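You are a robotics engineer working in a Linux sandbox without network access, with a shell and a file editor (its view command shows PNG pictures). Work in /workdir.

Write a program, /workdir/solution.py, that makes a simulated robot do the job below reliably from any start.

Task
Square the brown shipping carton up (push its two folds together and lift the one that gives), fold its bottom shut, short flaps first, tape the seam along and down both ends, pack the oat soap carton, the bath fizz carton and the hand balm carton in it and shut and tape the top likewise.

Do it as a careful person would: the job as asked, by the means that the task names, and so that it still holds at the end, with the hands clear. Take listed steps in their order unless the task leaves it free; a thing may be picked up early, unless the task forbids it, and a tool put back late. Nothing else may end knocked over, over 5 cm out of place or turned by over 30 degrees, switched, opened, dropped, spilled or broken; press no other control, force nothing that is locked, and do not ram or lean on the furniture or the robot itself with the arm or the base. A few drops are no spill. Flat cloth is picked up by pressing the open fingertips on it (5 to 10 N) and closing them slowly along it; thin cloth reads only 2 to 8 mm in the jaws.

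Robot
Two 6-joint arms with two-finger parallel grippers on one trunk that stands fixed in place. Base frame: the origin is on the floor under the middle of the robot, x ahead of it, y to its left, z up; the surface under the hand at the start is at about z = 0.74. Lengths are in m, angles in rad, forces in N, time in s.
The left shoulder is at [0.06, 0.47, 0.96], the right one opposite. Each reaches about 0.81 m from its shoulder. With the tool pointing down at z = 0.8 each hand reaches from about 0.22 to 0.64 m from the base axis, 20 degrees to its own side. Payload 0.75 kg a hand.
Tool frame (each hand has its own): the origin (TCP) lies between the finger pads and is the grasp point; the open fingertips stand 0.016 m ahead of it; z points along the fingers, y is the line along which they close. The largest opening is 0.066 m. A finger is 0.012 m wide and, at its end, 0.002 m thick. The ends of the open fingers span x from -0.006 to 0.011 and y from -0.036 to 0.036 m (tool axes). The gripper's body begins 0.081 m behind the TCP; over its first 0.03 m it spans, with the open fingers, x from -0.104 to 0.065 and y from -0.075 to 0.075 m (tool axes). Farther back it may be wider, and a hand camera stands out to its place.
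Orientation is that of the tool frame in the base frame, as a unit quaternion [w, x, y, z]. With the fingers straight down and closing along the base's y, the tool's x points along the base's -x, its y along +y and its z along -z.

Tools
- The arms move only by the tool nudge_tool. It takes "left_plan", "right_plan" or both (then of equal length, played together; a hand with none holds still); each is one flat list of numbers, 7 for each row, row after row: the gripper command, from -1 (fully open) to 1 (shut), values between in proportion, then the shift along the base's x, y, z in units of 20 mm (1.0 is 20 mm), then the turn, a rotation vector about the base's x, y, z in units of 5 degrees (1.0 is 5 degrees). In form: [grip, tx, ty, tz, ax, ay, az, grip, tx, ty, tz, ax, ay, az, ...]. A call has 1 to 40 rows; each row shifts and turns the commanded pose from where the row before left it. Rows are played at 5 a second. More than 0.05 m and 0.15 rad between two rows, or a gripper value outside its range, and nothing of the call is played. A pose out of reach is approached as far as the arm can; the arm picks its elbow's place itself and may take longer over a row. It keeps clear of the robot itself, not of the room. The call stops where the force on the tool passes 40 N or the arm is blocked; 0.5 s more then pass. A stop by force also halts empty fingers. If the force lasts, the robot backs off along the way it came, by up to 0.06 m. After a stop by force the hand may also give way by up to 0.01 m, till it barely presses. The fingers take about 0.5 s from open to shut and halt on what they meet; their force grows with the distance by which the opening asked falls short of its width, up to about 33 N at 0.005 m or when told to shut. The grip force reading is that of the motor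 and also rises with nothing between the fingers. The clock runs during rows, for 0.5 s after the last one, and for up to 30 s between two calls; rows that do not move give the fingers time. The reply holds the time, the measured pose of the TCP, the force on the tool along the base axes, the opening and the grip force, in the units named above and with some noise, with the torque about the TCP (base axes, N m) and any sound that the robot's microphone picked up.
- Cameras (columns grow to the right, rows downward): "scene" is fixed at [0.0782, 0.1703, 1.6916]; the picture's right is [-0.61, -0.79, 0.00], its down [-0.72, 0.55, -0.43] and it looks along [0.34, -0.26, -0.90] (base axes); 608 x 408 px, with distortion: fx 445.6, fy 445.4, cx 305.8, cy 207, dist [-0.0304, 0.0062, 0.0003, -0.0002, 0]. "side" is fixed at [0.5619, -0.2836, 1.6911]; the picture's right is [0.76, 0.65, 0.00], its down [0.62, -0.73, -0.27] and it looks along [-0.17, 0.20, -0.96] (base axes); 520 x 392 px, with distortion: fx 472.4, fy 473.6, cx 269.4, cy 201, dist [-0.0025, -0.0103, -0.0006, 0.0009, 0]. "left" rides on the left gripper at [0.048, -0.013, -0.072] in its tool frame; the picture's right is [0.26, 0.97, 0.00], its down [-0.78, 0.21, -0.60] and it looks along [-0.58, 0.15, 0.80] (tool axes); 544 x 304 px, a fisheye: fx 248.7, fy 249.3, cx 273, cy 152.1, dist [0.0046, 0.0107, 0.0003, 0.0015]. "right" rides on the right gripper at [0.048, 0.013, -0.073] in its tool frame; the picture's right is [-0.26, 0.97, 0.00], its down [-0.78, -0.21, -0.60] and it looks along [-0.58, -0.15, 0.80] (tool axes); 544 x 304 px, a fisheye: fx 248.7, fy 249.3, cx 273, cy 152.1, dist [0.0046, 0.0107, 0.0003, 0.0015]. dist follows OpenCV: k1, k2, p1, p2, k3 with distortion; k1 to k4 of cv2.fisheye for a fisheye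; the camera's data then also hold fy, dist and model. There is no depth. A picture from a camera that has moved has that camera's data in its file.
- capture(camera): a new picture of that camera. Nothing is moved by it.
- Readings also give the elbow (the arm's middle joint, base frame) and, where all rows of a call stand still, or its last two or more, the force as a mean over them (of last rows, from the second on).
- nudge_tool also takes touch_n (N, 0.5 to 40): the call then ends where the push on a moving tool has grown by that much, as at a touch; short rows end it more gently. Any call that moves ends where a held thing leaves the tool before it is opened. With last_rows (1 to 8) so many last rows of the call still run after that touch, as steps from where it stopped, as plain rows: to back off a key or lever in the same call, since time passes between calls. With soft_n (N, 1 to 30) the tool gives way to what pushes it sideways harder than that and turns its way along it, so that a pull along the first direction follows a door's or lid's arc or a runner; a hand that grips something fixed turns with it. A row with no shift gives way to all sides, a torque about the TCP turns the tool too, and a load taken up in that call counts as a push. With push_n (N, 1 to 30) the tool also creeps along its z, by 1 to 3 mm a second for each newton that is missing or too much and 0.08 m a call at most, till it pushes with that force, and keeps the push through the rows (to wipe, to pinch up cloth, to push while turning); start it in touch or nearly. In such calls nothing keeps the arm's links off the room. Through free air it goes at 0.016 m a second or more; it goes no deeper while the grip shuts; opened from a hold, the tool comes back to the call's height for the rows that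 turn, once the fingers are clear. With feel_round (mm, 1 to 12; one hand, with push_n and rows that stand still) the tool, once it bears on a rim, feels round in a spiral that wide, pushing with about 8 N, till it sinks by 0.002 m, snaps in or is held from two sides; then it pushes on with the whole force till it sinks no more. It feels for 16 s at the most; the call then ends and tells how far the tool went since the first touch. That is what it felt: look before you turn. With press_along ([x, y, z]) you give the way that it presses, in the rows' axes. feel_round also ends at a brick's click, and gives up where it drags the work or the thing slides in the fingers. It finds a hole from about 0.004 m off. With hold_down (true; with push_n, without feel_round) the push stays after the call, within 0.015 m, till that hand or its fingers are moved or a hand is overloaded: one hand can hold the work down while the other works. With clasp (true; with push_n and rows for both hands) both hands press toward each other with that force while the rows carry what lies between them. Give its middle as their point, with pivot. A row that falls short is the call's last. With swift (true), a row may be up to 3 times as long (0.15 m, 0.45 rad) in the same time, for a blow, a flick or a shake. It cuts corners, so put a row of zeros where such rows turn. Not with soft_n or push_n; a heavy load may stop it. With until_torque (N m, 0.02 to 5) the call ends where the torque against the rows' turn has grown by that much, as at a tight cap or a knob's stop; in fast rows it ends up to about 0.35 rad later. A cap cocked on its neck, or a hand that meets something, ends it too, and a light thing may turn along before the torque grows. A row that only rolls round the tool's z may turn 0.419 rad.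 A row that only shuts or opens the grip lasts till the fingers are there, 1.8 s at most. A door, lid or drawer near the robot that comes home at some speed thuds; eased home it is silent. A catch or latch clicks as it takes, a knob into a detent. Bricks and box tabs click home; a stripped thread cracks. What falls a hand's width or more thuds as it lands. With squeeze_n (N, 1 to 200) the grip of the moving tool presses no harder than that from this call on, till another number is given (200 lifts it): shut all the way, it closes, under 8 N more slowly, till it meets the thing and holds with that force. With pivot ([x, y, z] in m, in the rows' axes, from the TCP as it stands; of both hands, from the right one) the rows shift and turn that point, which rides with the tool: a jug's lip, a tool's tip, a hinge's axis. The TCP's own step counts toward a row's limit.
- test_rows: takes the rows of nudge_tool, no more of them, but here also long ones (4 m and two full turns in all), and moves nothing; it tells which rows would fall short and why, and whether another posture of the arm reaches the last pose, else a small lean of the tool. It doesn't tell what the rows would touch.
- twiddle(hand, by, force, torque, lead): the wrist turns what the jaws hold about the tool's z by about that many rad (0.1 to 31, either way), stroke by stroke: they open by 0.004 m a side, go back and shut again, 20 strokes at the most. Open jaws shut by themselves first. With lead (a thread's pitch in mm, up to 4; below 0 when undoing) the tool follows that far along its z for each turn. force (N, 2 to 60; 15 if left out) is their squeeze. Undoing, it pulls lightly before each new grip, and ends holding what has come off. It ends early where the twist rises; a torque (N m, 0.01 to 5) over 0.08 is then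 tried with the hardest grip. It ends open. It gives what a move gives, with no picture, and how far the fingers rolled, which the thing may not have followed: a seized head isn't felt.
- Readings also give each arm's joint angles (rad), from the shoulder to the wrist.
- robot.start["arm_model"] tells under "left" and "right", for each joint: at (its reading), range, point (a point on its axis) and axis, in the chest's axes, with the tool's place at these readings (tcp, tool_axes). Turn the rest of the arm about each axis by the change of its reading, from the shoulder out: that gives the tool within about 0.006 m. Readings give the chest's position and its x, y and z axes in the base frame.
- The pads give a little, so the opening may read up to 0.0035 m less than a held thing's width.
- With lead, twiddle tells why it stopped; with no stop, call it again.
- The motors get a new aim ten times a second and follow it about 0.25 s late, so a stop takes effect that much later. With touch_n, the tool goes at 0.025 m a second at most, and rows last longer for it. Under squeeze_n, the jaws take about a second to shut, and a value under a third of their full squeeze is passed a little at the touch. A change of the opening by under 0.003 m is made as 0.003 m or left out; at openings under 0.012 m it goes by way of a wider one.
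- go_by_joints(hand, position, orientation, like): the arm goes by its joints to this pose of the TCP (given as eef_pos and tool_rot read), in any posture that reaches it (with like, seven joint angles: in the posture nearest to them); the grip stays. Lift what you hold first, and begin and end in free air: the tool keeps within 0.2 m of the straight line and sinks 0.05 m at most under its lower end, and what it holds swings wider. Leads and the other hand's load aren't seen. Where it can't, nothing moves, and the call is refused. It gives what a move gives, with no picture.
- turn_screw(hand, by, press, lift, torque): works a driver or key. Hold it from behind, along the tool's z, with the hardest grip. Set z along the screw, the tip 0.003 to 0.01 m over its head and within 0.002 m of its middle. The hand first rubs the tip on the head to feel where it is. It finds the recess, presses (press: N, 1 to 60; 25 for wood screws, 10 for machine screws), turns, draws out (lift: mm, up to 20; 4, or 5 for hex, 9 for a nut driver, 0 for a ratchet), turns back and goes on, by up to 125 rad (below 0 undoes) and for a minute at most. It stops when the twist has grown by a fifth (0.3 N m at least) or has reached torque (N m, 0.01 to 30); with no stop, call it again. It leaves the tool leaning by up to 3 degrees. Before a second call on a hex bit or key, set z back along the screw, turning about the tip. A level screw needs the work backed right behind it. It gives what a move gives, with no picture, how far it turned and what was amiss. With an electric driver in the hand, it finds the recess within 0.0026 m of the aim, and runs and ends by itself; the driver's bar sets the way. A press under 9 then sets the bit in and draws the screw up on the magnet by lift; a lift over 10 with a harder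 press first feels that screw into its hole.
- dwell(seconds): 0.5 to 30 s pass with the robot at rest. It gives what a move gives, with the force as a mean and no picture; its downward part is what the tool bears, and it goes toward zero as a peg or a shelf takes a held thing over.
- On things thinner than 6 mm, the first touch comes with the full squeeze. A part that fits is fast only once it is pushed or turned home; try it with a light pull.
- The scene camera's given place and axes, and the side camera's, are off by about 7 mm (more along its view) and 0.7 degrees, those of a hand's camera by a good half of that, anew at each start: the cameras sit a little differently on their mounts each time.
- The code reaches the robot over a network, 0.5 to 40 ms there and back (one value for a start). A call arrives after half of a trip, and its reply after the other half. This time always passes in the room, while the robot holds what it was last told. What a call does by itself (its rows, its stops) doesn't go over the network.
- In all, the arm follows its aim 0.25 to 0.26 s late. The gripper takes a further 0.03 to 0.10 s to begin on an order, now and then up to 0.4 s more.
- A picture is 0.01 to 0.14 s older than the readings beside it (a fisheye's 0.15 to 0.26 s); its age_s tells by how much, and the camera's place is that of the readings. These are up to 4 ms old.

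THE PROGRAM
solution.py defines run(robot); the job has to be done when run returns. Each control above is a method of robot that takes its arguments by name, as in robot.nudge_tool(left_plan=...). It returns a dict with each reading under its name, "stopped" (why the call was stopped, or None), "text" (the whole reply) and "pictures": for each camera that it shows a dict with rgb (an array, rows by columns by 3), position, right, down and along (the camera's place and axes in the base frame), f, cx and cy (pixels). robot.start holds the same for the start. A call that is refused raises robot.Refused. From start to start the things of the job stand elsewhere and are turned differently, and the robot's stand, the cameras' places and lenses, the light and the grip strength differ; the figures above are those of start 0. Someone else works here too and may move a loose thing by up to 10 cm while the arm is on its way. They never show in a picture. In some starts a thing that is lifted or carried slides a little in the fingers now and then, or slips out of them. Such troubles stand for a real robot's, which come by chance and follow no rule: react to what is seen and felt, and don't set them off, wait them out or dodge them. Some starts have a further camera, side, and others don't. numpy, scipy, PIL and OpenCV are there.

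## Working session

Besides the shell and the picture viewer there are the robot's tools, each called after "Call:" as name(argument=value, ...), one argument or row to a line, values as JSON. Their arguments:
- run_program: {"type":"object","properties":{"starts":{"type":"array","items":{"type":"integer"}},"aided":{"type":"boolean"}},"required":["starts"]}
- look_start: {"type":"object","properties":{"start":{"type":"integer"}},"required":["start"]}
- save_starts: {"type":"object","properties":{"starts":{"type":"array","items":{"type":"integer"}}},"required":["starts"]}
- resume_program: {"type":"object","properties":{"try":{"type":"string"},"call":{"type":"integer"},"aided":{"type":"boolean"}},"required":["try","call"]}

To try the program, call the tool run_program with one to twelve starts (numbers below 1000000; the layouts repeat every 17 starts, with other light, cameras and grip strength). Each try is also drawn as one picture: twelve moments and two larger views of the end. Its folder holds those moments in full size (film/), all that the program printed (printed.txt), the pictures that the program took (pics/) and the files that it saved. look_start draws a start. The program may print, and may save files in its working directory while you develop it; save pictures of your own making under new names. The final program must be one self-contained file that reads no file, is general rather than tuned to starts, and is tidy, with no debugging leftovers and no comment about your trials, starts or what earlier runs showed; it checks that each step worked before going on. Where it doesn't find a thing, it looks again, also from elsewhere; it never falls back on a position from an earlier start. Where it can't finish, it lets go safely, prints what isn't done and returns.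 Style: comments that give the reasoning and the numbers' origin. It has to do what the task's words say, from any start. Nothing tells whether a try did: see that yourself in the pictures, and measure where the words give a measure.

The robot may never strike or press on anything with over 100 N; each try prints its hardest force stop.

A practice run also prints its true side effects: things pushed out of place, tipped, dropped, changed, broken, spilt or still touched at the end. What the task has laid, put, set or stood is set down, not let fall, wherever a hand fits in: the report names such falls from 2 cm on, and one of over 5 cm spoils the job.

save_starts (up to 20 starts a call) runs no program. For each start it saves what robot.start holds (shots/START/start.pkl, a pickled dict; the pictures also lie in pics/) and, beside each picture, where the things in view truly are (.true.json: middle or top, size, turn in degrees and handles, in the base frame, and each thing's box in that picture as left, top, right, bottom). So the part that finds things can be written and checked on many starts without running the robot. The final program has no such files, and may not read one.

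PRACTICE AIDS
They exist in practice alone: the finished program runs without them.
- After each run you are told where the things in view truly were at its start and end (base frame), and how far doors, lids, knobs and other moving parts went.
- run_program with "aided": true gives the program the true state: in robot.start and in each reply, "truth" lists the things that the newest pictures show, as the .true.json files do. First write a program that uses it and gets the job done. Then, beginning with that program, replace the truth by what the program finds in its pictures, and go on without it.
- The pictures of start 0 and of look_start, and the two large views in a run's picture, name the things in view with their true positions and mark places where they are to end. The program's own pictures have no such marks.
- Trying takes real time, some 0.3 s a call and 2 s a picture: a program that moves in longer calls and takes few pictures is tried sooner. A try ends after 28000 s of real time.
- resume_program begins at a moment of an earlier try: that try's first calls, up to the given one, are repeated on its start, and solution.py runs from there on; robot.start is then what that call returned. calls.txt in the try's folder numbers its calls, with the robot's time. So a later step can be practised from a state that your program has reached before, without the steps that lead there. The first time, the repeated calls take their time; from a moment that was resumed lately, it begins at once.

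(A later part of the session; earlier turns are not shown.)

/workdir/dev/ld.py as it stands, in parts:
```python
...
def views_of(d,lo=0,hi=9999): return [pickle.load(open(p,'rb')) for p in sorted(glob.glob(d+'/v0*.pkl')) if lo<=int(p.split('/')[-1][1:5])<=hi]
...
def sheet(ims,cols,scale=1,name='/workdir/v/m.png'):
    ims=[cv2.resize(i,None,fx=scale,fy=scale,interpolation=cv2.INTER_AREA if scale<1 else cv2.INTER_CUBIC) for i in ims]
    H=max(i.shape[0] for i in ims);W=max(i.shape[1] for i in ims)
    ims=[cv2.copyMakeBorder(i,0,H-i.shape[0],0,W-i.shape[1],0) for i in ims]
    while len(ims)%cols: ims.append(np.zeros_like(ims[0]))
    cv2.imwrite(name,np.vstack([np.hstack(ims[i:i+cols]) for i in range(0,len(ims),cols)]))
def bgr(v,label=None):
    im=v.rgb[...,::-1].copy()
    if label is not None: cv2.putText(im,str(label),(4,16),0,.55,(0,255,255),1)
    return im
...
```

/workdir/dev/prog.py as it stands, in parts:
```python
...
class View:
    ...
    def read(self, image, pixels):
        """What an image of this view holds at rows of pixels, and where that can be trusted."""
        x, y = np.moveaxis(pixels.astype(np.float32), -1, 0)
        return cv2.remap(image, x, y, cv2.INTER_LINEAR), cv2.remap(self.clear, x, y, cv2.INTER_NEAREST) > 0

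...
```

```bash
cd /workdir && cat src/66_taping.py; W=200 ./sf 083_start106 232 300 | head -60
```

```text
# ======================================================================================
# The tape gun. Gripped at the front of its handle, it swings down between the pads until
# the handle meets the hand's bracket. So it stands upright under a slanting hand.
# ======================================================================================

def gun_grip(droop, along=0.0, across=0.0, deeper=0.0):
    """The gun's frame in the tool's axes, by its droop in degrees and its shift in the fingers."""
    R = Ry(-droop * DEG) @ Rx(np.pi)
    return Frame(-R @ vec(along - 0.185, HANDLE[1] + across, -0.017 - deeper), R)


FLAT, DROOP = 3, 49  # degrees: as the gun is picked up, and at the stop
HANGING = gun_grip(DROOP)
ROLL_RIMS = np.vstack([ring(0.054, ROLL + 0.026 * Z), ring(0.054, ROLL - 0.024 * Z)])
GUN_POINTS = np.vstack([*(block.skin() for block in gun_blocks(BASE)[1:]), ROLL_RIMS[:, 0]])


def at_the_gun(cell, site, hanging=(DROOP,)):
    """The way in the lying gun's frame, from above down to the grip. On the last part of it the
    gun's nose rests on the table and the gun turns in the fingers."""
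    def aim(tilt, droop, up=0.0):
        hand = Frame(up * Z, Ry(tilt * DEG)) @ gun_grip(droop, *hanging[1:]).inverse()
        return Aim(hand.p, hand.R)

    turning = [aim(tilt, FLAT + (hanging[0] - FLAT) * (tilt / 28) ** 1.5, 0.0001 * tilt) for tilt in (28, 21, 14, 7, 0)]
    # From far out, the shoulder cannot lift it straight up: it is drawn in at the same time.
    inward = np.clip(length(site.p - cell.right.shoulder) - 0.6, 0, 0.1) * X
    return Way(cell.right, [aim(28, hanging[0], 0.06).shifted(-inward), *turning], (0, 6, -6, 12, -12), touches=("tape gun",))


def spot_gun(cell):
    near, views = cell.things["tape gun"][0].frame.p, []
    for reach in 0.21, 0.3, 0.4, 0.5:
        for _ in range(2):
            views += cell.look(cell.right, near, 0.2 + 0.4 * reach, views)
        gun = find_gun(views, near, reach)
        if gun:
            return cell.note_gun(on_table(*gun.p[:2], gun.yaw, GUN_HEIGHT))
    raise Trouble("cannot find the tape gun")


def hold_gun(cell):
    """See how the gun sits in the hand, and from now on aim with its roller."""
    right, view = cell.right, View(cell, cell.right)
    shape, images = np.vstack([GUN_SHAPE, ROLL_RIMS]), tones([view])
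    # First as it usually settles; then as if it had slid along the pads or partly out of them.
    guesses = [(48 + 450 * out, along, 0.002, 0.002 - out) for out in (0, 0.007, 0.013) for along in (0.003, -0.006, 0.012)]
    numbers, found, _ = max((fit(lambda *n: (view.hand @ gun_grip(*n)).world(shape), guess, (2, 0.005, 0.001, 0.004), images, (12, 8, 5, 3))
                             for guess in guesses), key=lambda result: result[1])
    cell.hanging = numbers if found > 0.33 else guesses[0]
    grip = gun_grip(*cell.hanging)
    right.contact, right.load, right.held = grip.p, (grip(*GUN_MIDDLE), GUN_WEIGHT), grip.world(GUN_POINTS)
    if found <= 0.33 or abs(numbers[0] - DROOP) > 10 or length(numbers[1:]) > 0.018:
        raise Trouble("the tape gun does not sit well in the hand")
    return grip


def fetch_gun(cell):
    right = cell.right
    spot_gun(cell)
    way = at_the_gun(cell, cell.gun)
    grasp = way.aims[-1].but(gap=0.05)
    stance = Stance(cell, cell.gun, replace(way, aims=[grasp.shifted(0.09 * Z), *way.aims[::-1]]))
    still_there(View(cell, right), cell.gun, GUN_SHAPE, "tape gun")
    stance.move({right: grasp.shifted(0.04 * Z)}, rest=2)
    cell.trim(right)
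    stance.move({right: grasp}, step=0.005, rest=2, touch_n=A_TOUCH)
    cell.trim(right)
    cell.grip(right, 0, squeeze_n=16)  # half the full squeeze lets the gun's own weight turn it
    if not 0.015 < right.gap < 0.028:
        raise Trouble("the fingers missed the tape gun's handle")
    del cell.things["tape gun"]
    cell.home, cell.hanging = cell.home or cell.gun, (DROOP,)
    right.cargo, right.held, right.put_back = "tape gun", HANGING.world(GUN_POINTS), partial(return_gun, cell)
    stance.move({right: way.aims[::-1]}, step=0.008, rest=5)
    cell.grip(right, 0, squeeze_n=200)
    hold_gun(cell)


def return_gun(cell):
    """Lay the gun down where it belongs, and see that it lies there."""
    right, way = cell.right, at_the_gun(cell, cell.home, cell.hanging)
    _, style, bend = cell.judge(way, cell.home)
    aims = [aim.within(cell.home, *style) for aim in way.aims]
    cell.travel({cell.left: parked(cell.left), right: (aims[0], bend)})
    cell.trim(right, tries=1)
    cell.move({right: aims[1:3]}, step=0.008, rest=0)
    right.contact, right.load = np.zeros(3), NO_LOAD
    cell.move({right: aims[3:]}, step=0.006, rest=2)
    cell.trim(right, only=Z)
    right.forget_held()
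    cell.note_gun(cell.home)
    cell.grip(right, 0.05)
    cell.move({right: right.aim.shifted(0.09 * Z)}, step=0.012)
    spot_gun(cell)
    # Half of the 5 cm and 30 degrees that count as out of place, since the gun is used twice.
    if length(cell.gun(*GUN_MIDDLE) - cell.home(*GUN_MIDDLE)) < 0.024 and abs(wrapped(cell.gun.yaw - cell.home.yaw)) < 14 * DEG:
        cell.home = None


def tidy_gun(cell):
    fetch_gun(cell)
    return_gun(cell)


def roller_at(u, z, lean=0.0, push=(0, 0), grip=HANGING):
    """The aim that has the roller there, over the seam. The gun leans (degrees) toward -u."""
    hand = Frame(vec(u, 0, z), Ry((90 - lean) * DEG) @ Rx(90 * DEG)) @ grip.inverse()
    return Aim(hand.p, hand.R, 0.0, vec(push[0], 0, push[1]))


# On the far wall the gun leans so far that the roll clears the carton's edge, and the blade
# the tape. They meet at a lean of about 48 degrees, or 54 if the gun gives in the fingers.
LEANING = 60


def taping(cell):
    stages = ((0.17, -0.03, 0), (0.145, -0.05, 0), (0.126, 0.016, 0), (0, 0.016, 0), (-0.1, 0.016, 0), (-0.1, 0.016, 25),
              (-0.1, 0.016, LEANING), (-0.13, -0.05, LEANING), (-0.145, -0.055, 40), (-0.145, 0.03, 30))
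    return Way(cell.right, [roller_at(*stage) for stage in stages],
               held=HANGING.world(GUN_POINTS), load=(HANGING(*GUN_MIDDLE), GUN_WEIGHT))


def run_tape(cell):
    """Roll the tape up one end wall, along the seam and down the other end wall, and cut it.

    It sticks only where the roller has pressed it with some 5 N; more than that from the side
    pries the jaws open. The left hand weighs the carton down against this force.
    """
    left, right = cell.arms
    stance = Stance(cell, cell.carton.mouth, taping(cell))
    stance.styles[left] = 0, 0
    grip, wall, top = hold_gun(cell), END + ROLLER, CARD / 2 + ROLLER
    pressed = wall - 0.011  # where the roller reads when it presses, as the gun gives in the fingers

    def lead(arm, aims, onward=(), bearing=None, step=0.005):
        # A lag is made up for in the `onward` directions alone: tape does not wind back, and a
        # slack loop gets under the blade. Until it is cut, the tape ties the gun to the carton.
        # So the stroke goes on after a hitch, and the pictures tell afterwards how it came out.
        try:
            stance.move({arm: aims}, step=step, turn=(2.5 if arm is right else 5) * DEG, rest=2)
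            for direction in onward:
                if arm.miss[:3] @ stance.site.R @ direction > 0.003:
                    cell.trim(arm, tries=1, only=stance.site.R @ direction)
            if bearing is not None:
                cell.bear(arm, stance.site.R @ bearing, tries=2 if bearing is Z else 1)
        except Trouble as trouble:
            if right.held is None:
                raise
            print(f"While taping: {trouble}")
            return False
        return True

    def roll_to(*stages, **options):
        return lead(right, [roller_at(*stage, grip=grip) for stage in stages], **options)

    stance.move({right: roller_at(wall + 0.02, -0.052, grip=grip), left: ASTRIDE.but(push=-20 * Z)}, step=0.005, rest=2)
    cell.trim(right)
    cell.sounds = ""
    roll_to((wall, -0.052), (pressed, -0.048, 0, (-4.8, 0)), bearing=X)
    roll_to((pressed, -0.04, 0, (-4.8, 2)), (pressed, -0.003, 0, (-4.5, 2)), onward=[Z])
    # A roller that presses on a corner jumps off it to either side, so corners are taken lightly.
    # If it still slips back down the wall, it comes down farther in.
    for inset in 0.02, 0.035, 0.05:
        roll_to((wall, top + 0.004, 0, (-2, 2)), onward=[Z])
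        roll_to((END - inset, top + 0.004, 0, (-1, 0)), onward=[-X, X])
        lead(left, ASTRIDE.but(push=-13 * Z))
        if roll_to((END - inset, top, 0, (-1, -8)), bearing=Z):
            break
    roll_to((0.045, top, 0, (-2, -8)), onward=[-X], bearing=Z)
    if "rip" not in cell.sounds:
        raise Trouble("the tape was not heard to unwind")

    # These 60 mm of tape keep the flaps down, so the left hand can let the gun pass. It has to be
    # back before the roller nears the far end, where the tape's pull would tip the carton.
    lead(left, [ASTRIDE, ASTRIDE.shifted(0.04 * Z)], step=0.01)
    left.bias = np.zeros(6)
    lead(left, ASIDE, step=0.015)
    roll_to((-0.047, top, 0, (-2, -8)), onward=[-X], bearing=Z)
    lead(left, [PINNING.shifted(0.01 * Z), PINNING, PINNING.but(push=-12 * Z)], bearing=Z, step=0.008)
    roll_to((-0.086, top, 0, (-2, -8)), *((-0.088, top, lean, (0, -7)) for lean in np.linspace(10, LEANING, 6)), bearing=Z)
    roll_to((0.009 - END, top, LEANING, (-1, -7)), onward=[-X])
    z = np.clip(stance.site.local(right.frame(*grip.p))[2], -0.02, top - 0.003)  # lower if it has jumped off
    roll_to((-wall - 0.002, z, LEANING, (-1, 0)), onward=[-X])
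    lead(left, PINNING.but(push=-20 * Z))
    z = min(z, -0.008)
    roll_to((-wall - 0.002, z, LEANING, (0, -1)), onward=[-Z])
    roll_to((-pressed, z, LEANING, (4.3, -1)), bearing=X, step=0.002)
    roll_to((-pressed, -0.041, LEANING, (4.3, -2)), onward=[-Z])

    # Raising the handle brings the blade down on the taut tape. Any lower on the wall, the
    # roll would meet the carton's edge first; in case it still does, the second try is higher.
    cell.sounds = ""
    for z, lean in itertools.product((-0.043, -0.031), range(53, 28, -3)):
        roll_to((-pressed, z, lean, (3.5, -2)))
        if "snap" in cell.sounds:
            break
    roll_to((-wall, z, lean), (-0.145, -0.055, min(lean, 43)), (-0.145, 0.06, 30), step=0.012)
    lead(left, [PINNING, PINNING.shifted(0.05 * Z)], step=0.01)
    if "snap" not in cell.sounds:
        raise Trouble("the tape was not heard to be cut")


def tape_holds(cell):
    """Whether stuck tape covers the seam and goes down both end walls."""
    mouth, views = cell.carton.mouth, []
    for cone in 0.35, 0.6, 0.6:  # glare can bleach it from one side
        for arm in cell.arms:
            views += cell.look(arm, mouth(arm.side * 0.07, 0, 0), 0.25, views, mouth.R @ vec(arm.side, 0, 1.1), cone)
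        if tape_seen(views, mouth).all():
            return True
    print("The tape does not cover the seam and both ends.")
    return False
#232 nu fold:1787 t332 r[366 -262 1.018] e[0 -1 1][0 0 0] F[1 0 -1] w66 
   find bottom up n2 (0.06,) found 0.67 at [376 -148] -34.9 off [6 2] -0.8 truth [-4 -1] 0.1 h0.9 skew -4.3 flaps [89 88 91 87] 0.3s
DID fold
#244 nu fetch_gun:1857 t343 r[478 -554 947] e[0 -1 1][0 0 -0] F[0 0 -1] w50 
   there tape [-0.1 -1.7 -0.2] -0.6
#248 nu fetch_gun:1859 t347 r[378 -627 791] e[-1 0 0][0 0 -0] F[0 0 0] w50 
#249 nu fetch_gun:1861 t350 r[378 -628 751] e[-1 -1 0][0 0 0] F[0 0 2] w50 
#250 nu fetch_gun:1863 t352 r[377 -627 749] e[-2 0 -2][0 0 0] F[0 1 2] w22 
#251 nu fetch_gun:1869 t358 r[390 -625 896] e[-3 0 -4][0 1 0] F[0 0 -6] w22 
#252 nu fetch_gun:1870 t359 r[390 -625 897] e[-3 0 -3][0 1 0] F[1 -1 -6] w22 
   grip [46.7 1.3 1.0 4.3]
DID fetch_gun
REFUSED go_by_joints:559 the tape gun slipped out of the right hand
PRINT Trouble while closing its bottom: the tape gun slipped out of the right hand
#256 ca peek:47 t362   C[336, -214, 866] y-35 t90 bB88 bT0 bW88 fB89 fT1 lB90 lT-0 lW92 rB93 rT-0 rW92
STEP closing its bottom recover wall 458s
#257 nu back_off:2266 t367 l[348 -124 989] e[4 -1 9][-1 -1 0] F[0 0 -1] w66 | r[461 -589 1.135] e[-5 2 10][0 -1 0] F[-1 0 -2] w0 
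   find bottom up n4 (0.12,) found 0.45 at [375 -150] -35.4 off [-1 -2] -0.5 truth [-5 -2] -0.4 h-0.8 skew -1.5 flaps [87 81 95 74] 0.5s
   find bottom up n4 (0.12,) found 0.34 at [375 -150] -33.6 off [-1 -2] 1.3 truth [-4 -2] 1.4 h-2.6 skew -0.9
   find bottom up n4 (0.12,) found 0.43 at [375 -150] -33.7 off [-1 -2] 1.2 truth [-4 -2] 1.3 h-2.2 skew -0.8 flaps [81 80 0 0] 0.7s
   find bottom up n4 (0.12,) found 0.42 at [375 -150] -33.7 off [-1 -2] 1.2 truth [-4 -2] 1.3 h-2.4 skew -0.8 flaps [66 50 0 0] 0.6s
   find bottom up n4 (0.12,) found 0.39 at [374 -149] -35.6 off [-1 -2] -0.7 truth [-5 -1] -0.6 h-0.3 skew -1.4 flaps [82 81 20 28] 0.6s
   find bottom up n4 (0.12,) found 0.49 at [375 -149] -35.4 off [-1 -2] -0.5 truth [-5 -1] -0.4 h-0.7 skew -1.6 flaps [86 82 84 74] 0.5s
   find bottom up n4 (0.12,) found 0.51 at [375 -150] -34.9 off [-1 -2] 0.0 truth [-4 -2] 0.1 h-2.3 skew -3.1 flaps [90 90 90 90] 0.3s
   find bottom up n6 (0.2,) found 0.43 at [375 -150] -35.0 off [-1 -2] -0.0 truth [-4 -1] 0.0 h0.5 skew -1.3 flaps [83 86 85 75] 0.9s
   find bottom up n6 (0.2,) found 0.27 at [485 -228] -35.4 off [135 -3] -0.5 truth [131 -3] -0.4 h1.0 skew -6.9
   find bottom up n6 (0.2,) found 0.43 at [375 -149] -33.8 off [-1 -2] 1.1 truth [-4 -1] 1.2 h-1.6 skew -1.0 flaps [81 80 0 0] 1.0s
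   find bottom up n6 (0.2,) found 0.29 at [560 -278] -33.5 off [224 -1] 1.4 truth [221 0] 1.5 h0.1 skew 1.2 flaps [62 69 0 0] 1.0s
   find bottom up n6 (0.2,) found 0.43 at [373 -149] -34.8 off [-2 -2] 0.1 truth [-6 -2] 0.2 h1.4 skew -0.4 flaps [84 82 21 28] 1.1s
   find bottom up n6 (0.2,) found 0.45 at [375 -150] -34.8 off [-1 -2] 0.1 truth [-4 -1] 0.2 h0.4 skew -1.2 flaps [83 88 85 75] 0.9s
   find bottom up n6 (0.2,) found 0.46 at [374 -149] -34.9 off [-1 -2] 0.0 truth [-5 -1] 0.1 h-4.0 skew -2.0 flaps [90 90 90 90] 0.5s
PRINT Trouble while closing its bottom: cannot find the carton
#277 ca peek:47 t389   C[335, -214, 866] y-35 t90 bB53 bT0 bW88 fB53 fT2 lB90 lT-0 lW92 rB93 rT-0 rW92
STEP closing its bottom recover wall 498s
#278 nu back_off:2266 t396 l[204 -042 1.014] e[-1 0 -3][1 0 -0] F[0 -4 1] w66 | r[326 -319 1.045] e[0 0 0][0 0 -0] F[2 0 -1] w66 
   find bottom up n4 (0.12,) found 0.51 at [374 -150] -34.9 off [-1 -3] -0.0 truth [-4 -2] 0.1 h4.1 skew -1.4 flaps [87 89 81 76] 0.6s
   find bottom up n4 (0.12,) found 0.22 at [398 -104] -29.1 off [-8 48] 5.8 truth [-12 49] 5.9 h-5.3 skew -1.6
   find bottom up n4 (0.12,) found 0.38 at [375 -149] -33.8 off [-1 -1] 1.1 truth [-4 -1] 1.2 h1.3 skew -0.6 flaps [78 84 0 0] 0.5s
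   find bottom up n4 (0.12,) found 0.33 at [370 -155] -38.6 off [-2 -9] -3.7 truth [-5 -8] -3.6 h-0.3 skew -3.6 flaps [59 57 0 0] 0.6s
   find bottom up n4 (0.12,) found 0.50 at [374 -150] -34.8 off [-1 -3] 0.2 truth [-4 -2] 0.2 h3.9 skew -1.5 flaps [82 90 38 23] 0.6s
   find bottom up n4 (0.12,) found 0.52 at [374 -150] -34.9 off [-1 -3] -0.0 truth [-4 -2] 0.1 h4.1 skew -1.5 flaps [87 89 81 76] 0.5s
   find bottom up n4 (0.12,) found 0.56 at [376 -149] -35.0 off [0 -1] -0.1 truth [-3 0] -0.0 h1.9 skew -0.1 flaps [90 90 90 90] 0.4s
```

```bash
cd /workdir && ls runs/083_start106 | head -30; ls runs/083_start106/film; sed -n 248,258p runs/083_start106/calls.txt | cut -c1-260; grep -h "slipped" runs/0[67]*/log.txt runs/08*/log.txt | grep PRINT | sort | uniq -c; for d in runs/06[4-9]_* runs/083_*; do n=$(grep -c "PRINT.*slipped" $d/log.txt); [ $n -gt 0 ] && echo $d $(grep "slipped" $d/printed.txt | cut -c1-100); done
```

```text
calls.txt
film
film.png
log.txt
mark_123.pk
mark_151.pk
mark_203.pk
mark_237.pk
mark_254.pk
mark_256.pk
mark_277.pk
mark_315.pk
mark_354.pk
mark_393.pk
mark_433.pk
mark_69.pk
pics
printed.txt
s0069.png
s0123.png
s0151.png
s0256.png
s0277.png
s0315.png
s0354.png
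s0393.png
s0433.png
solution.py
v0008_right.pkl
v0011_right.pkl
00_0s.png
01_34s.png
02_57s.png
03_93s.png
04_130s.png
05_176s.png
06_208s.png
07_291s.png
08_384s.png
09_476s.png
10_516s.png
11_559s.png
248 347.3 s nudge_tool
249 349.9 s nudge_tool
250 352.2 s nudge_tool
251 358.0 s nudge_tool
252 359.1 s nudge_tool
253 360.2 s nudge_tool
254 360.3 s capture
255 362.0 s go_by_joints
256 363.6 s go_by_joints
257 363.6 s capture
258 367.2 s nudge_tool
      5 PRINT Trouble while closing its bottom: the tape gun slipped out of the right hand
      3 PRINT Trouble while closing its top: the tape gun slipped out of the right hand
      1 PRINT Trouble while packing the bath fizz carton: the bath fizz carton slipped out of the right hand
      2 PRINT Trouble while packing the hand balm carton: the hand balm carton slipped out of the left hand
runs/067_start12 [#784 t1113] Trouble while closing its top: the tape gun slipped out of the right hand
runs/067_start3 [#602 t876] Trouble while closing its bottom: the tape gun slipped out of the right hand
runs/067_start4 [#1290 t1890] Trouble while closing its top: the tape gun slipped out of the right hand
runs/069_start11 [#705 t995] Trouble while closing its bottom: the tape gun slipped out of the right hand [#961 t1343] Trouble while packing the hand balm carton: the hand balm carton slipped out of the lef
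runs/069_start6 [#479 t691] Trouble while packing the bath fizz carton: the bath fizz carton slipped out of the righ
runs/083_start106 [#255 t362] Trouble while closing its bottom: the tape gun slipped out of the right hand
runs/083_start111 [#923 t1333] Trouble while closing its top: the tape gun slipped out of the right hand
runs/083_start115 [#364 t535] Trouble while closing its bottom: the tape gun slipped out of the right hand [#840 t1195] Trouble while packing the hand balm carton: the hand balm carton slipped out of the lef
runs/083_start117 [#360 t525] Trouble while closing its bottom: the tape gun slipped out of the right hand
```

```bash
cd /workdir && for s in 106:255 111:923 115:364 117:360; do n=${s#*:}; echo == $s; awk -v lo=$((n-4)) -v hi=$((n+1)) '/^#/{k=substr($1,2)+0} k>=lo&&k<=hi' runs/083_start${s%:*}/log.txt | cut -c1-220; done; cat dev/hooks.py
```

```text
== 106:255
#251 nu fetch_gun:1869 t358 r[0.390 -0.625 0.896] e[-3 0 -4][0 1 0] F[0 -0 -6] w22 
#252 nu fetch_gun:1870 t359 r[0.390 -0.625 0.897] e[-3 0 -3][0 1 0] F[1 -1 -6] w22 
#253 nu init:43 t360 r[0.391 -0.626 0.897] e[-2 0 -3][0 1 0] F[1 1 -5] w22 
#254 ca init:43 t360   C[0.336, -0.213, 0.866] y-35 t90 bB90 bT0 bW88 fB90 fT1 lB91 lT-0 lW92 rB93 rW92 bath[0.414, 0.132, 0.768] y71 t0 hand[0.337, 0.153, 0.765] y71 t0 oat [0.487, 0.091, 0.764] y71 t0 red [0.436, -0.60
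   grip [46.7 1.3 1.0 4.3]
DID fetch_gun
MARK 254 call 254
#255 go go_by_joints:559 t362 r[0.392 -0.626 1.106] e[1 0 2][0 -0 0] F[1 -0 -4] w22 
REFUSED go_by_joints:559 the tape gun slipped out of the right hand
PRINT Trouble while closing its bottom: the tape gun slipped out of the right hand
#256 ca peek:47 t362   C[0.336, -0.214, 0.866] y-35 t90 bB88 bT0 bW88 fB89 fT1 lB90 lT-0 lW92 rB93 rT-0 rW92 bath[0.414, 0.132, 0.768] y71 t0 hand[0.337, 0.153, 0.765] y71 t0 oat [0.487, 0.091, 0.764] y71 t0
MARK 256 call 256
STEP closing its bottom recover wall 458s
== 111:923
#919 go go_by_joints:559 t1328 r[0.407 -0.191 1.110] e[2 -0 -0][-0 -0 -0] F[2 3 -3] w22 
#920 go go_by_joints:559 t1329 r[0.451 -0.411 1.076] e[2 -2 1][-0 -0 0] F[3 1 -2] w22 
#921 go go_by_joints:559 t1330 r[0.391 -0.586 1.057] e[1 -2 3][-0 -0 0] F[2 -1 -3] w22 
#922 go go_by_joints:559 t1332 r[0.394 -0.590 0.902] e[2 -2 4][-0 -0 -0] F[-1 -0 -3] w22 
#923 nu return_gun:1880 t1333 r[0.392 -0.588 0.898] e[0 -0 -1][0 -0 -0] F[0 0 -3] w22 
REFUSED return_gun:1881 the tape gun slipped out of the right hand
PRINT Trouble while closing its top: the tape gun slipped out of the right hand
#924 ca peek:47 t1333   C[0.433, -0.092, 0.792] y-36 t90 bB90 bT91 bW90 rT99 rW90 bath[0.422, -0.157, 0.766] y-126 t7 hand[0.386, -0.153, 0.8] y-125 t20 oat [0.385, -0.114, 0.762] y-127 t6 red [0.415, -0.619, 0.769] y20 
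MARK 924 call 924
STEP closing its top recover wall 1648s
== 115:364
#360 go go_by_joints:559 t530 l[0.452 0.190 1.035] e[2 1 -1][0 -0 0] F[4 -1 1] w50 
#361 go go_by_joints:559 t531 l[0.301 0.450 1.032] e[1 -0 2][-0 -0 -0] F[1 0 1] w50 
#362 go go_by_joints:559 t532 r[0.198 -0.022 1.242] e[0 -0 2][1 0 -0] F[0 -2 -8] w23 
#363 go go_by_joints:559 t534 r[0.380 -0.162 1.191] e[2 -0 -1][-0 -0 -0] F[2 3 -2] w22 
#364 go go_by_joints:559 t535 r[0.449 -0.354 1.151] e[1 0 0][0 -0 0] F[4 1 -2] w22 
REFUSED go_by_joints:559 the tape gun slipped out of the right hand
PRINT Trouble while closing its bottom: the tape gun slipped out of the right hand
#365 ca peek:47 t535   C[0.32, -0.207, 0.866] y-33 t90 fB90 rB94 rW90 bath[0.432, 0.166, 0.768] y-63 t0 hand[0.501, 0.207, 0.765] y-63 t0 oat [0.352, 0.143, 0.764] y-63 t0 red [0.374, -0.553, 0.769] y-11 t0
MARK 365 call 365
STEP closing its bottom recover wall 676s
== 117:360
#356 go go_by_joints:559 t520 r[0.477 -0.396 1.177] e[2 -2 -1][-0 -0 -0] F[3 1 -2] w22 
#357 go go_by_joints:559 t521 r[0.427 -0.614 1.164] e[0 -4 0][-0 -0 -0] F[2 -0 -2] w22 
#358 go go_by_joints:559 t522 r[0.424 -0.624 1.088] e[0 -1 -1][0 0 -0] F[3 -2 -3] w22 
#359 go go_by_joints:559 t524 r[0.427 -0.622 0.900] e[2 -1 4][-0 -0 0] F[0 -0 -3] w22 
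#360 nu return_gun:1880 t525 r[0.427 -0.621 0.898] e[1 1 2][-0 -0 0] F[-1 0 -2] w22 
REFUSED return_gun:1881 the tape gun slipped out of the right hand
PRINT Trouble while closing its bottom: the tape gun slipped out of the right hand
#361 ca peek:47 t525   C[0.298, -0.19, 0.866] y-30 t90 rT0 rW88 bath[0.427, 0.185, 0.768] y-71 t0 cart[0.61, -0.245, 0.873] y-89 t0 hand[0.501, 0.215, 0.765] y-71 t0 oat [0.345, 0.173, 0.764] y-71 t0 red [0.455, -0.64, 0
MARK 361 call 361
STEP closing its bottom recover wall 694s
"""dev only: logging, saved views, marks"""
import prog,pickle,time,os,traceback,sys
from prog import *
np.set_printoptions(precision=4,suppress=True,linewidth=200)
S=dict(n=0,truth={},fresh=set(),t=0,views=0)
LOG=open('log.txt','a')
def log(*a): print(*a,file=LOG); LOG.flush()
def f(v,n=0): return '['+' '.join(f'{a:.{n}f}' for a in np.atleast_1d(v))+']'
def state(a): return f"{a.name[0]}{f(a.tip,3)} e{f(-a.miss[:3]*1e3)}{f(turn_of(a.frame.R@a.aim.R.T)/DEG)} F{f(a.force)} w{a.gap*1e3:.0f}"
def who():
    fr=sys._getframe(2)
    while fr.f_code.co_name in('move','_split','call','travel','follow','roll_to','trim','grip','park','__init__','<lambda>','<genexpr>','<listcomp>') and fr.f_back: fr=fr.f_back
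    return f'{fr.f_code.co_name}:{fr.f_lineno}'
def carton():
    o=[]
    for k,t in sorted(S['truth'].items()):
        if k not in S['fresh']: continue
        if k=='C': o.append(f"C{t['centre']} y{t['yaw']:.0f} t{t['tilt']:.0f}")
        elif not k.startswith('C') and ('gun' in k or S.get('goods')) and 'board' not in k: o.append(f"{k[:4]}{t['centre']} y{t.get('yaw',0):.0f} t{t.get('tilt',0):.0f}")
        elif k.startswith('C ') and 'now' in t: o.append(k.split()[1][:1]+k.split()[2][0].upper()+f"{t['now']:.0f}")
    return ' '.join(o)
_call=Rig.call
def call(s,control,**k):
    w=who()
    try: r=_call(s,control,**k)
    except Trouble as e: log('REFUSED',w,e); raise
    S['n']+=1; S['t']=r.get('time',S['t']); S['fresh']=set()
    for t in r.get('truth') or []: n=t['name'].replace('brown shipping carton','C').strip(); S['truth'][n]=t; S['fresh'].add(n)
    arms=[a for a in s.arms if a.name+'_plan' in k or k.get('hand')==a.name]
    extra=[l for l in r['text'].split('\n') if not l.startswith(('left_','right_','chest','time','left joints','right joints','stop'))] if control!='capture' else [carton()]
    log(f"#{S['n']} {control[:2]} {w} t{S['t']:.0f}",' | '.join(state(a) for a in arms),r.get('stopped') or '',*extra)
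    if control=='nudge_tool' and S.get('watch') and any(w.startswith(x) for x in S['watch']):
        p=_call(s,'capture',camera='scene'); S['n']+=1; cv2.imwrite(f"s{S['n']:04d}.png",p['pictures']['scene']['rgb'][...,::-1]); S['fresh']=set()
        for t in p.get('truth') or []: n=t['name'].replace('brown shipping carton','C').strip(); S['truth'][n]=t; S['fresh'].add(n)
        T=truth_site(S['truth'],s.carton.posture); M=s.carton.mouth; R=s.right; g=S['truth'].get('red tape gun')
        log(f"      {S['n']} C",f(s.carton.frame.local(T.p)[:2]*1e3),f"{wrapped(T.yaw-M.yaw,np.pi)/DEG:.0f} t{S['truth']['C']['tilt']:.0f}",*[x for x in carton().split() if x[:2]=='lW'],'R',f(M.local(R.frame(*R.contact))*1e3),f(R.force@M.R),'L',f(M.local(s.left.tip)*1e3),f(s.left.force@M.R),
            *(['gun err',f((g['centre']-(R.frame@gun_grip(*s.hanging))(-.1448,.0503,0))@M.R*1e3),f((g['handles'][0]-(R.frame@gun_grip(*s.hanging))(-.238,.033,0))@M.R*1e3)] if R.held is not None and g else []))
    return r
Rig.call=call
Rig.__getstate__=lambda s:{k:v for k,v in s.__dict__.items() if k!='robot'}
_init=View.__init__
def init(s,rig,arm,*a,**k):
    _init(s,rig,arm,*a,**k); s.truth={n:S['truth'][n] for n in S['fresh']}; s.n=S['n']; s.lag=(arm.q-arm.wanted,arm.slack.copy()); s.miss=arm.tip-arm.aim.tip
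    pickle.dump(s,open(f"v{S['n']:04d}_{arm.name}.pkl",'wb'))
View.__init__=init
def peek(rig,cam='scene'):
    r=rig.call('capture',camera=cam); cv2.imwrite(f"s{S['n']:04d}.png",r['pictures'][cam]['rgb'][...,::-1])
def mark(name,obj): log(f"MARK {name} call {S['n']}"); pickle.dump((obj,{k:v for k,v in S.items() if k in('n','truth','fresh','t')}),open(f'mark_{name}.pk','wb'))
def unmark(path):
    obj,s=pickle.load(open(path,'rb')); S.update(s); return obj
import glob,contextlib
def resume(robot,run,name):
    """the mark of that run whose joint readings match robot.start"""
    best=None
    for p in glob.glob(f'/workdir/runs/{run}*/mark_{name}.pk'):
        c,s=pickle.load(open(p,'rb'))
        d=sum(np.abs(np.delete(robot.start[a.name+'_joint angles'],2)-a.angles).sum() for a in c.arms)
        if best is None or d<best[0]: best=(d,c,s,p)
    d,c,s,p=best; S.update(s); c.robot=robot; log('resume',p,round(d,4)); assert d<.05
    c.things['platform']=Rig(robot).things['platform']
    return modern(c)
def modern(c):
    for a in getattr(c,'arms',()):
        a.load=a.load or NO_LOAD; a.accepted=a.aim,a.wanted,a.ordered,a.slack
    return c
@contextlib.contextmanager
def guard(cell):
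    try: yield
    except Trouble as e: log('TROUBLE',e); print('TROUBLE',e)
_fc=prog.find_carton
def truth_site(T,posture):
    t=T.get('C')
    if not t: return None
    F=on_table(*t['centre'][:2],t['yaw']*DEG)
    return F if posture in('flat','lying') else F@Frame((.077 if posture=='bottom up' else -.077)*Y,np.eye(3))
def find_carton(views,expected,*a,**k):
    t=time.time(); r=_fc(views,expected,*a,**k); c=r[0]; T=truth_site(S['truth'],c.posture)
    log(f"   find {c.posture} n{len(views)} {a} found {r[1]:.2f} at {f(c.frame.p[:2]*1e3)} {c.frame.yaw/DEG:.1f} off {f(expected.frame.local(c.frame.p)[:2]*1e3)} {wrapped(c.frame.yaw-expected.frame.yaw)/DEG:.1f}",f"truth {f(T.local(c.frame.p)[:2]*1e3)} {wrapped(c.frame.yaw-T.yaw,np.pi)/DEG:.1f}" if T else '',f'h{r[2]*1e3:.1f} skew {c.skew/DEG:.1f} flaps {f(c.flaps/DEG)} {time.time()-t:.1f}s'); return r
prog.find_carton=find_carton
_fit=prog.fit_carton
def fit_carton(views,guess,spread):
    r=_fit(views,guess,spread); c=r[0]
    if spread<.005:
        T=truth_site(S['truth'],c.posture)
        log(f"   confirm {c.posture} found {r[1]:.2f} off {f(guess.frame.local(c.frame.p)[:2]*1e3,1)} {wrapped(c.frame.yaw-guess.frame.yaw)/DEG:.1f}",f"truth {f(T.local(c.frame.p)[:2]*1e3)} {wrapped(c.frame.yaw-T.yaw,np.pi)/DEG:.1f}" if T else '')
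    return r
prog.fit_carton=fit_carton
_hg=prog.hold_gun
def hold_gun(cell):
    try: return _hg(cell)
    finally: log('   grip',f(np.r_[cell.hanging[0],np.array(cell.hanging[1:])*1e3],1))
prog.hold_gun=hold_gun

_st=prog.still_there
def still_there(view,frame,shape,name):
    try: r=_st(view,frame,shape,name)
    except Trouble:
        n,fd,_=fit(lambda *n:(frame@Frame(vec(*n[:3]),Rz(n[3]))).world(shape),np.zeros(4),(.003,.003,.001,DEG),tones([view]),(12,8,5,3)); log('   NOT there',name,f(n*1e3,1),round(fd,2)); raise
    t=S['truth'].get(name); log('   there',name[:4],f(frame.local(r.p)*1e3,1),f"{wrapped(r.yaw-frame.yaw)/DEG:.1f}",*(['truth',f((r.p-t['centre'])*1e3),f"{wrapped(r.yaw-t['yaw']*DEG,np.pi)/DEG:.1f}"] if t else [])); return r
prog.still_there=still_there
T0=time.time()
def _print(*a): log('PRINT',*a); print(f"[#{S['n']} t{S['t']:.0f}]",*a)
def attempt(what,step,cell):
    name=getattr(step,'__name__','pack'); log('STEP',what,name,f'wall {time.time()-T0:.0f}s')
    if S.get('stop') and S['stop'](what,name,cell): mark('stop',cell); raise SystemExit
    try: step(cell); ok=True
    except Trouble as e: _print(f'Trouble while {what}: {e}'); ok=False; S['troubles']=S.get('troubles',0)+1
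    except Exception: log(traceback.format_exc()); print(traceback.format_exc()[-400:]); mark('bug',cell); raise SystemExit
    peek(cell); mark(f"{S['n']}",cell)
    if S.get('troubles',0)>S.get('patience',4): raise SystemExit
    return ok
prog.attempt=attempt
def go(robot,cell=None,first=None,**k):
    """the job, from the start or from a mark; first = a step to do before"""
    S['troubles']=0; S.update(k); prog.print=_print
    def once(r,C=prog.Cell): prog.Cell=C; return cell
    try:
        if first and not attempt('first',first,cell): attempt('first',recover,cell)
        if cell: prog.Cell=once
        prog.run(robot)
    except SystemExit: print('stopped at',S['n'])
    print(f"calls {S['n']} t {S['t']:.0f} wall {time.time()-T0:.0f}")
for _n in ('tuck','fold','fetch_gun','run_tape'):
    def _w(cell,_f=getattr(prog,_n),_n=_n): _f(cell); log('DID',_n); mark(f"{S['n']}",cell)
    setattr(prog,_n,_w)
_sm=Stance.move
def _split(s,ways,**k):
    n=max(len(listed(w)) for w in ways.values())
    if not S.get('split') or n<2 or not any(sys._getframe(i).f_code.co_name in S['split'] for i in (2,3)): return _sm(s,ways,**k)
    for i in range(n): _sm(s,{a:listed(w)[i] for a,w in ways.items()},**{**k,'rest':k.get('rest',1) if i==n-1 else 0})
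Stance.move=_split
```

```bash
cd /workdir/runs/083_start106 && python3 -c "
import cv2,numpy as np,glob,pickle
a=cv2.imread('s0277.png'); b=cv2.imread('s0433.png')
cv2.imwrite('/workdir/v/m.png',cv2.resize(np.hstack([a,b]),None,fx=1.5,fy=1.5))
"; grep -n "red " log.txt | tail -2 | sed 's/.*red/red/' | cut -c1-80; ls v*right.pkl | tail -30 | tr '\n' ' '; cat /workdir/dev/ld.py
```

```text
red [0.433, -0.651, 0.789] y92 t90
red [0.433, -0.651, 0.789] y92 t90
v0322_right.pkl v0329_right.pkl v0332_right.pkl v0335_right.pkl v0338_right.pkl v0341_right.pkl v0344_right.pkl v0347_right.pkl v0350_right.pkl v0353_right.pkl v0361_right.pkl v0367_right.pkl v0370_right.pkl v0374_right.pkl v0377_right.pkl v0380_right.pkl v0383_right.pkl v0386_right.pkl v0389_right.pkl v0392_right.pkl v0401_right.pkl v0408_right.pkl v0411_right.pkl v0414_right.pkl v0417_right.pkl v0420_right.pkl v0423_right.pkl v0426_right.pkl v0429_right.pkl v0432_right.pkl import sys,os; sys.path.insert(0,'/workdir/dev'); os.makedirs('/tmp/dry',exist_ok=True); os.chdir('/tmp/dry')
from hooks import *
import glob
def rundirs(r): return sorted(glob.glob(f'/workdir/runs/{r}*'))
def last(): return sorted(glob.glob('/workdir/runs/*'),key=os.path.getmtime)[-1]
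def load(d,name='survey'): return modern(pickle.load(open(f'{d}/mark_{name}.pk','rb'))[0])
def views_of(d,lo=0,hi=9999): return [pickle.load(open(p,'rb')) for p in sorted(glob.glob(d+'/v0*.pkl')) if lo<=int(p.split('/')[-1][1:5])<=hi]
def truth_of(views): return {k:t for v in views for k,t in v.truth.items()}
def sheet(ims,cols,scale=1,name='/workdir/v/m.png'):
    ims=[cv2.resize(i,None,fx=scale,fy=scale,interpolation=cv2.INTER_AREA if scale<1 else cv2.INTER_CUBIC) for i in ims]
    H=max(i.shape[0] for i in ims);W=max(i.shape[1] for i in ims)
    ims=[cv2.copyMakeBorder(i,0,H-i.shape[0],0,W-i.shape[1],0) for i in ims]
    while len(ims)%cols: ims.append(np.zeros_like(ims[0]))
    cv2.imwrite(name,np.vstack([np.hstack(ims[i:i+cols]) for i in range(0,len(ims),cols)]))
def bgr(v,label=None):
    im=v.rgb[...,::-1].copy()
    if label is not None: cv2.putText(im,str(label),(4,16),0,.55,(0,255,255),1)
    return im
def survey_data():
    for d in rundirs('042')+rundirs('043'):
        rig,views,P=load(d)
        for v in views: v.develop()
        yield d.split('start')[-1],rig,views,P,truth_of(views)
def fr(t): return Frame(vec(*t['centre']),Rz(t['yaw']*DEG))
def draw(v,shape,scale=1.5,im=None,col=(0,0,255),behind=()):
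    if im is None: im=cv2.resize(v.rgb[...,::-1],None,fx=scale,fy=scale,interpolation=cv2.INTER_CUBIC)
    P=points_on(shape,*stations(shape,.005))[0]
    P=P[~hidden(v.eye.p,P,np.array([*shape,*behind]))&(v.eye.local(P)[:,2]>.02)]
    for u in v.pixels(P): cv2.circle(im,tuple(int(round(c*16)) for c in (u+.5)*scale-.5),12,col,-1,cv2.LINE_AA,4)
    return im
def why(cell,needs,site):
    o=[]
    for n_,way in enumerate(needs.ways):
        arm=way.arm; e,style,b=cell.judge(way,site); aims=[a.within(site,*style) for a in way.aims]
        room,b=arm.best_bend(aims); q=np.array([arm.solve(a.tip,a.R,b) for a in aims])-arm.errors[:6]
        m=np.minimum(q-LOWEST,HIGHEST-q); m[:,4]=np.minimum(m[:,4],abs(q[:,4])); k,j=np.unravel_index(m.argmin(),m.shape)
        w=[(room/10/DEG,f'{arm.name[0]}{n_}.{k}q{j+1}')]
        for k,a in enumerate(aims):
            P=arm.shape(arm.solve(a.tip,a.R,b),a.gap,way.held,bare=.03)
            if way.load[1]: w.append((arm.reserve(arm.solve(a.tip,a.R,b),way.load)/.8,f'r{n_}.{k}-stall'))
            w+=[(clearance(P,B)/.015,f'{arm.name[0]}{n_}.{k}-{n[:5]}') for n,B in cell.things.items() if n not in way.touches]
        o.append(min(w))
    o+=[(clearance(site.world(needs.swept),B)/.015,f'C-{n[:5]}') for n,B in cell.things.items() if n not in ('carton','table')]
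    return ' '.join(f'{n}:{e:.1f}' for e,n in sorted(o)[:3] if e<1) or 'ok'
def fs(F): return f'({F.p[0]*1e3:.0f} {F.p[1]*1e3:.0f} {F.yaw/DEG:.0f})'
def plan_view(cell,extra=(),name='/workdir/v/m.png',ret=False):
    im=np.full((600,900,3),255,np.uint8); px=lambda p:(int(350-p[1]*700),int(600-p[0]*700))
    for n,B in cell.things.items():
        if n=='table': continue
        for b in B:
            for p in b.skin(.01):
                if p[2]>.735: cv2.circle(im,px(p),0,(0,0,0) if p[2]<.77 else(190,190,190),-1)
    for P,col in extra:
        for p in P: cv2.circle(im,px(p),1,col,-1)
    if ret: return im
    cv2.imwrite(name,im)
```

View /workdir/v/m.png

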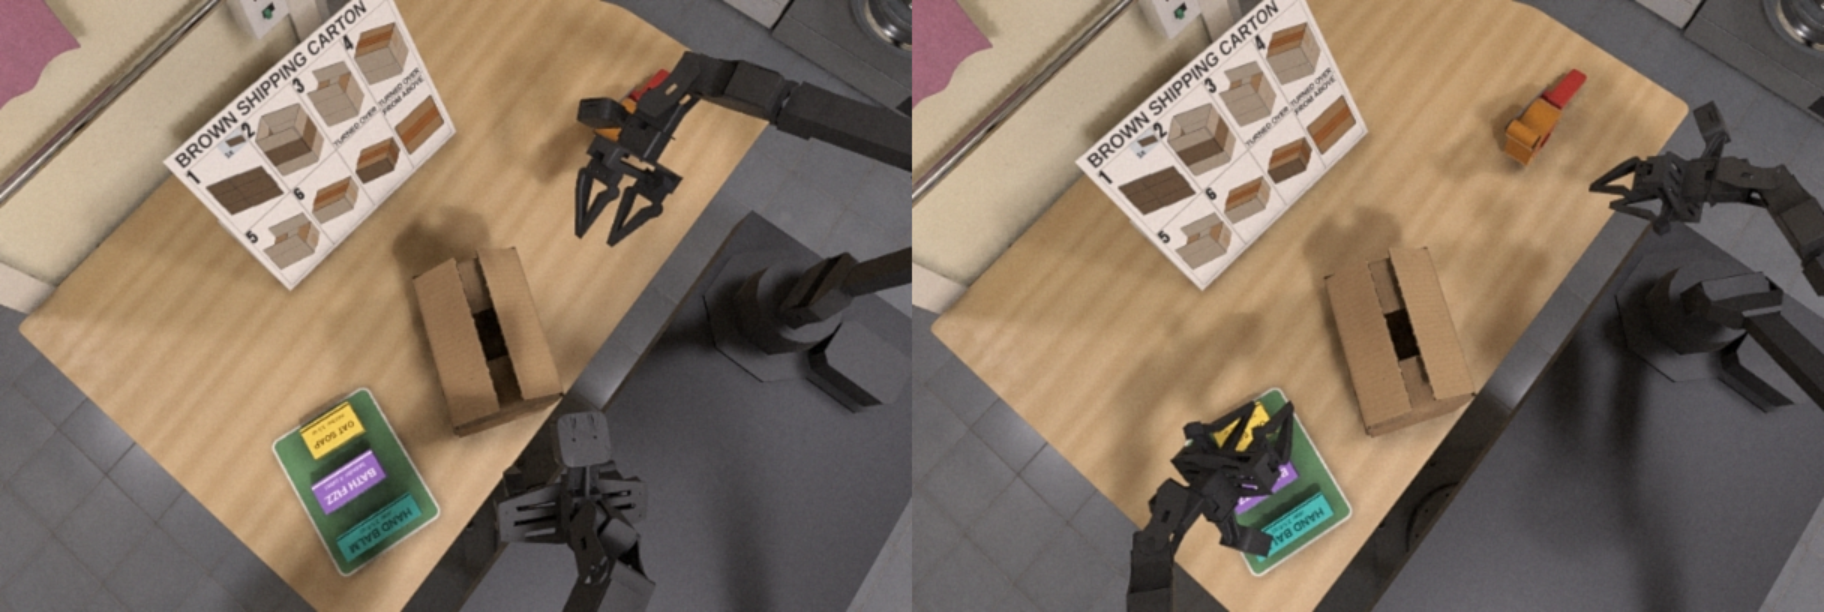

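```bash
cd /workdir/dev && cat > a.py <<'E'
exec(open('/workdir/dev/ld.py').read())
V=[v for v in views_of('/workdir/runs/083_start106',318,356) if v.arm.name=='right']
V2=[v for v in views_of('/workdir/runs/067_start12',785,900) if v.arm.name=='right' and 'red tape gun' in v.truth]
print(len(V),len(V2)); print(V[0].truth.get('red tape gun')); print(V2[0].truth.get('red tape gun') if V2 else None)
sheet([bgr(v,v.n) for v in V[:9]+V2[:3]],3,1)
E
python3 a.py; for d in ../runs/067_start3 ../runs/067_start4 ../runs/067_start12 ../runs/069_start11 ../runs/083_start111 ../runs/083_start115 ../runs/083_start117; do echo $d; grep -B1 -A2 "REFUSED.*gun slipped" $d/log.txt | grep -o "^#[0-9]* go.*\]\|^#[0-9]* nu.*\]\|red [^a-zA-Z]*y[-0-9]* t[0-9]*" | cut -c1-90; awk '/gun slipped/{f=1} f&&/red \[/{sub(/.*red /,"red "); print substr($0,1,45); n++; if(n>3) exit}' $d/log.txt | tail -1; done
```

```text
10 28
None
{'name': 'red tape gun', 'centre': [0.532, -0.423, 0.767], 'size': [0.307, 0.125, 0.058], 'yaw': 103.0, 'tilt': 176, 'foot_top_z': [0.727, 0.808], 'handles': [[0.537, -0.517, 0.761]]}
../runs/067_start3
#602 go go_by_joints:546 t876 r[0.513 -0.403 1.115] e[2 -2 -2][-0 -0 0] F[3 1 -2]
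red [0.43, -0.766, 0.769] y26 t0
red [0.43, -0.766, 0.769] y26 t0
../runs/067_start4
#1290 go go_by_joints:546 t1890 r[0.465 -0.438 1.074] e[-1 -2 -1][-0 0 0] F[4 1 -2]
red [0.39, -0.758, 0.769] y16 t1
red [0.39, -0.758, 0.769] y17 t0
../runs/067_start12
#784 go go_by_joints:546 t1113 r[0.543 -0.472 1.000] e[-0 1 -2][-0 0 0] F[0 0 -6]
red [0.532, -0.423, 0.767] y103 t176
../runs/069_start11
#705 go go_by_joints:551 t995 r[0.407 -0.605 1.061] e[0 -2 2][-0 -0 -0] F[2 -1 -3]
red [0.413, -0.601, 0.769] y2 t0
red [0.413, -0.601, 0.769] y2 t0
../runs/083_start111
#923 nu return_gun:1880 t1333 r[0.392 -0.588 0.898] e[0 -0 -1][0 -0 -0] F[0 0 -3]
red [0.415, -0.619, 0.769] y20 t0
red [0.415, -0.619, 0.769] y20 t0
../runs/083_start115
#364 go go_by_joints:559 t535 r[0.449 -0.354 1.151] e[1 0 0][0 -0 0] F[4 1 -2]
red [0.374, -0.553, 0.769] y-11 t0
red [0.374, -0.553, 0.769] y-11 t0
../runs/083_start117
#360 nu return_gun:1880 t525 r[0.427 -0.621 0.898] e[1 1 2][-0 -0 0] F[-1 0 -2]
red [0.455, -0.64, 0.769] y-8 t0
red [0.455, -0.64, 0.769] y-8 t0
```

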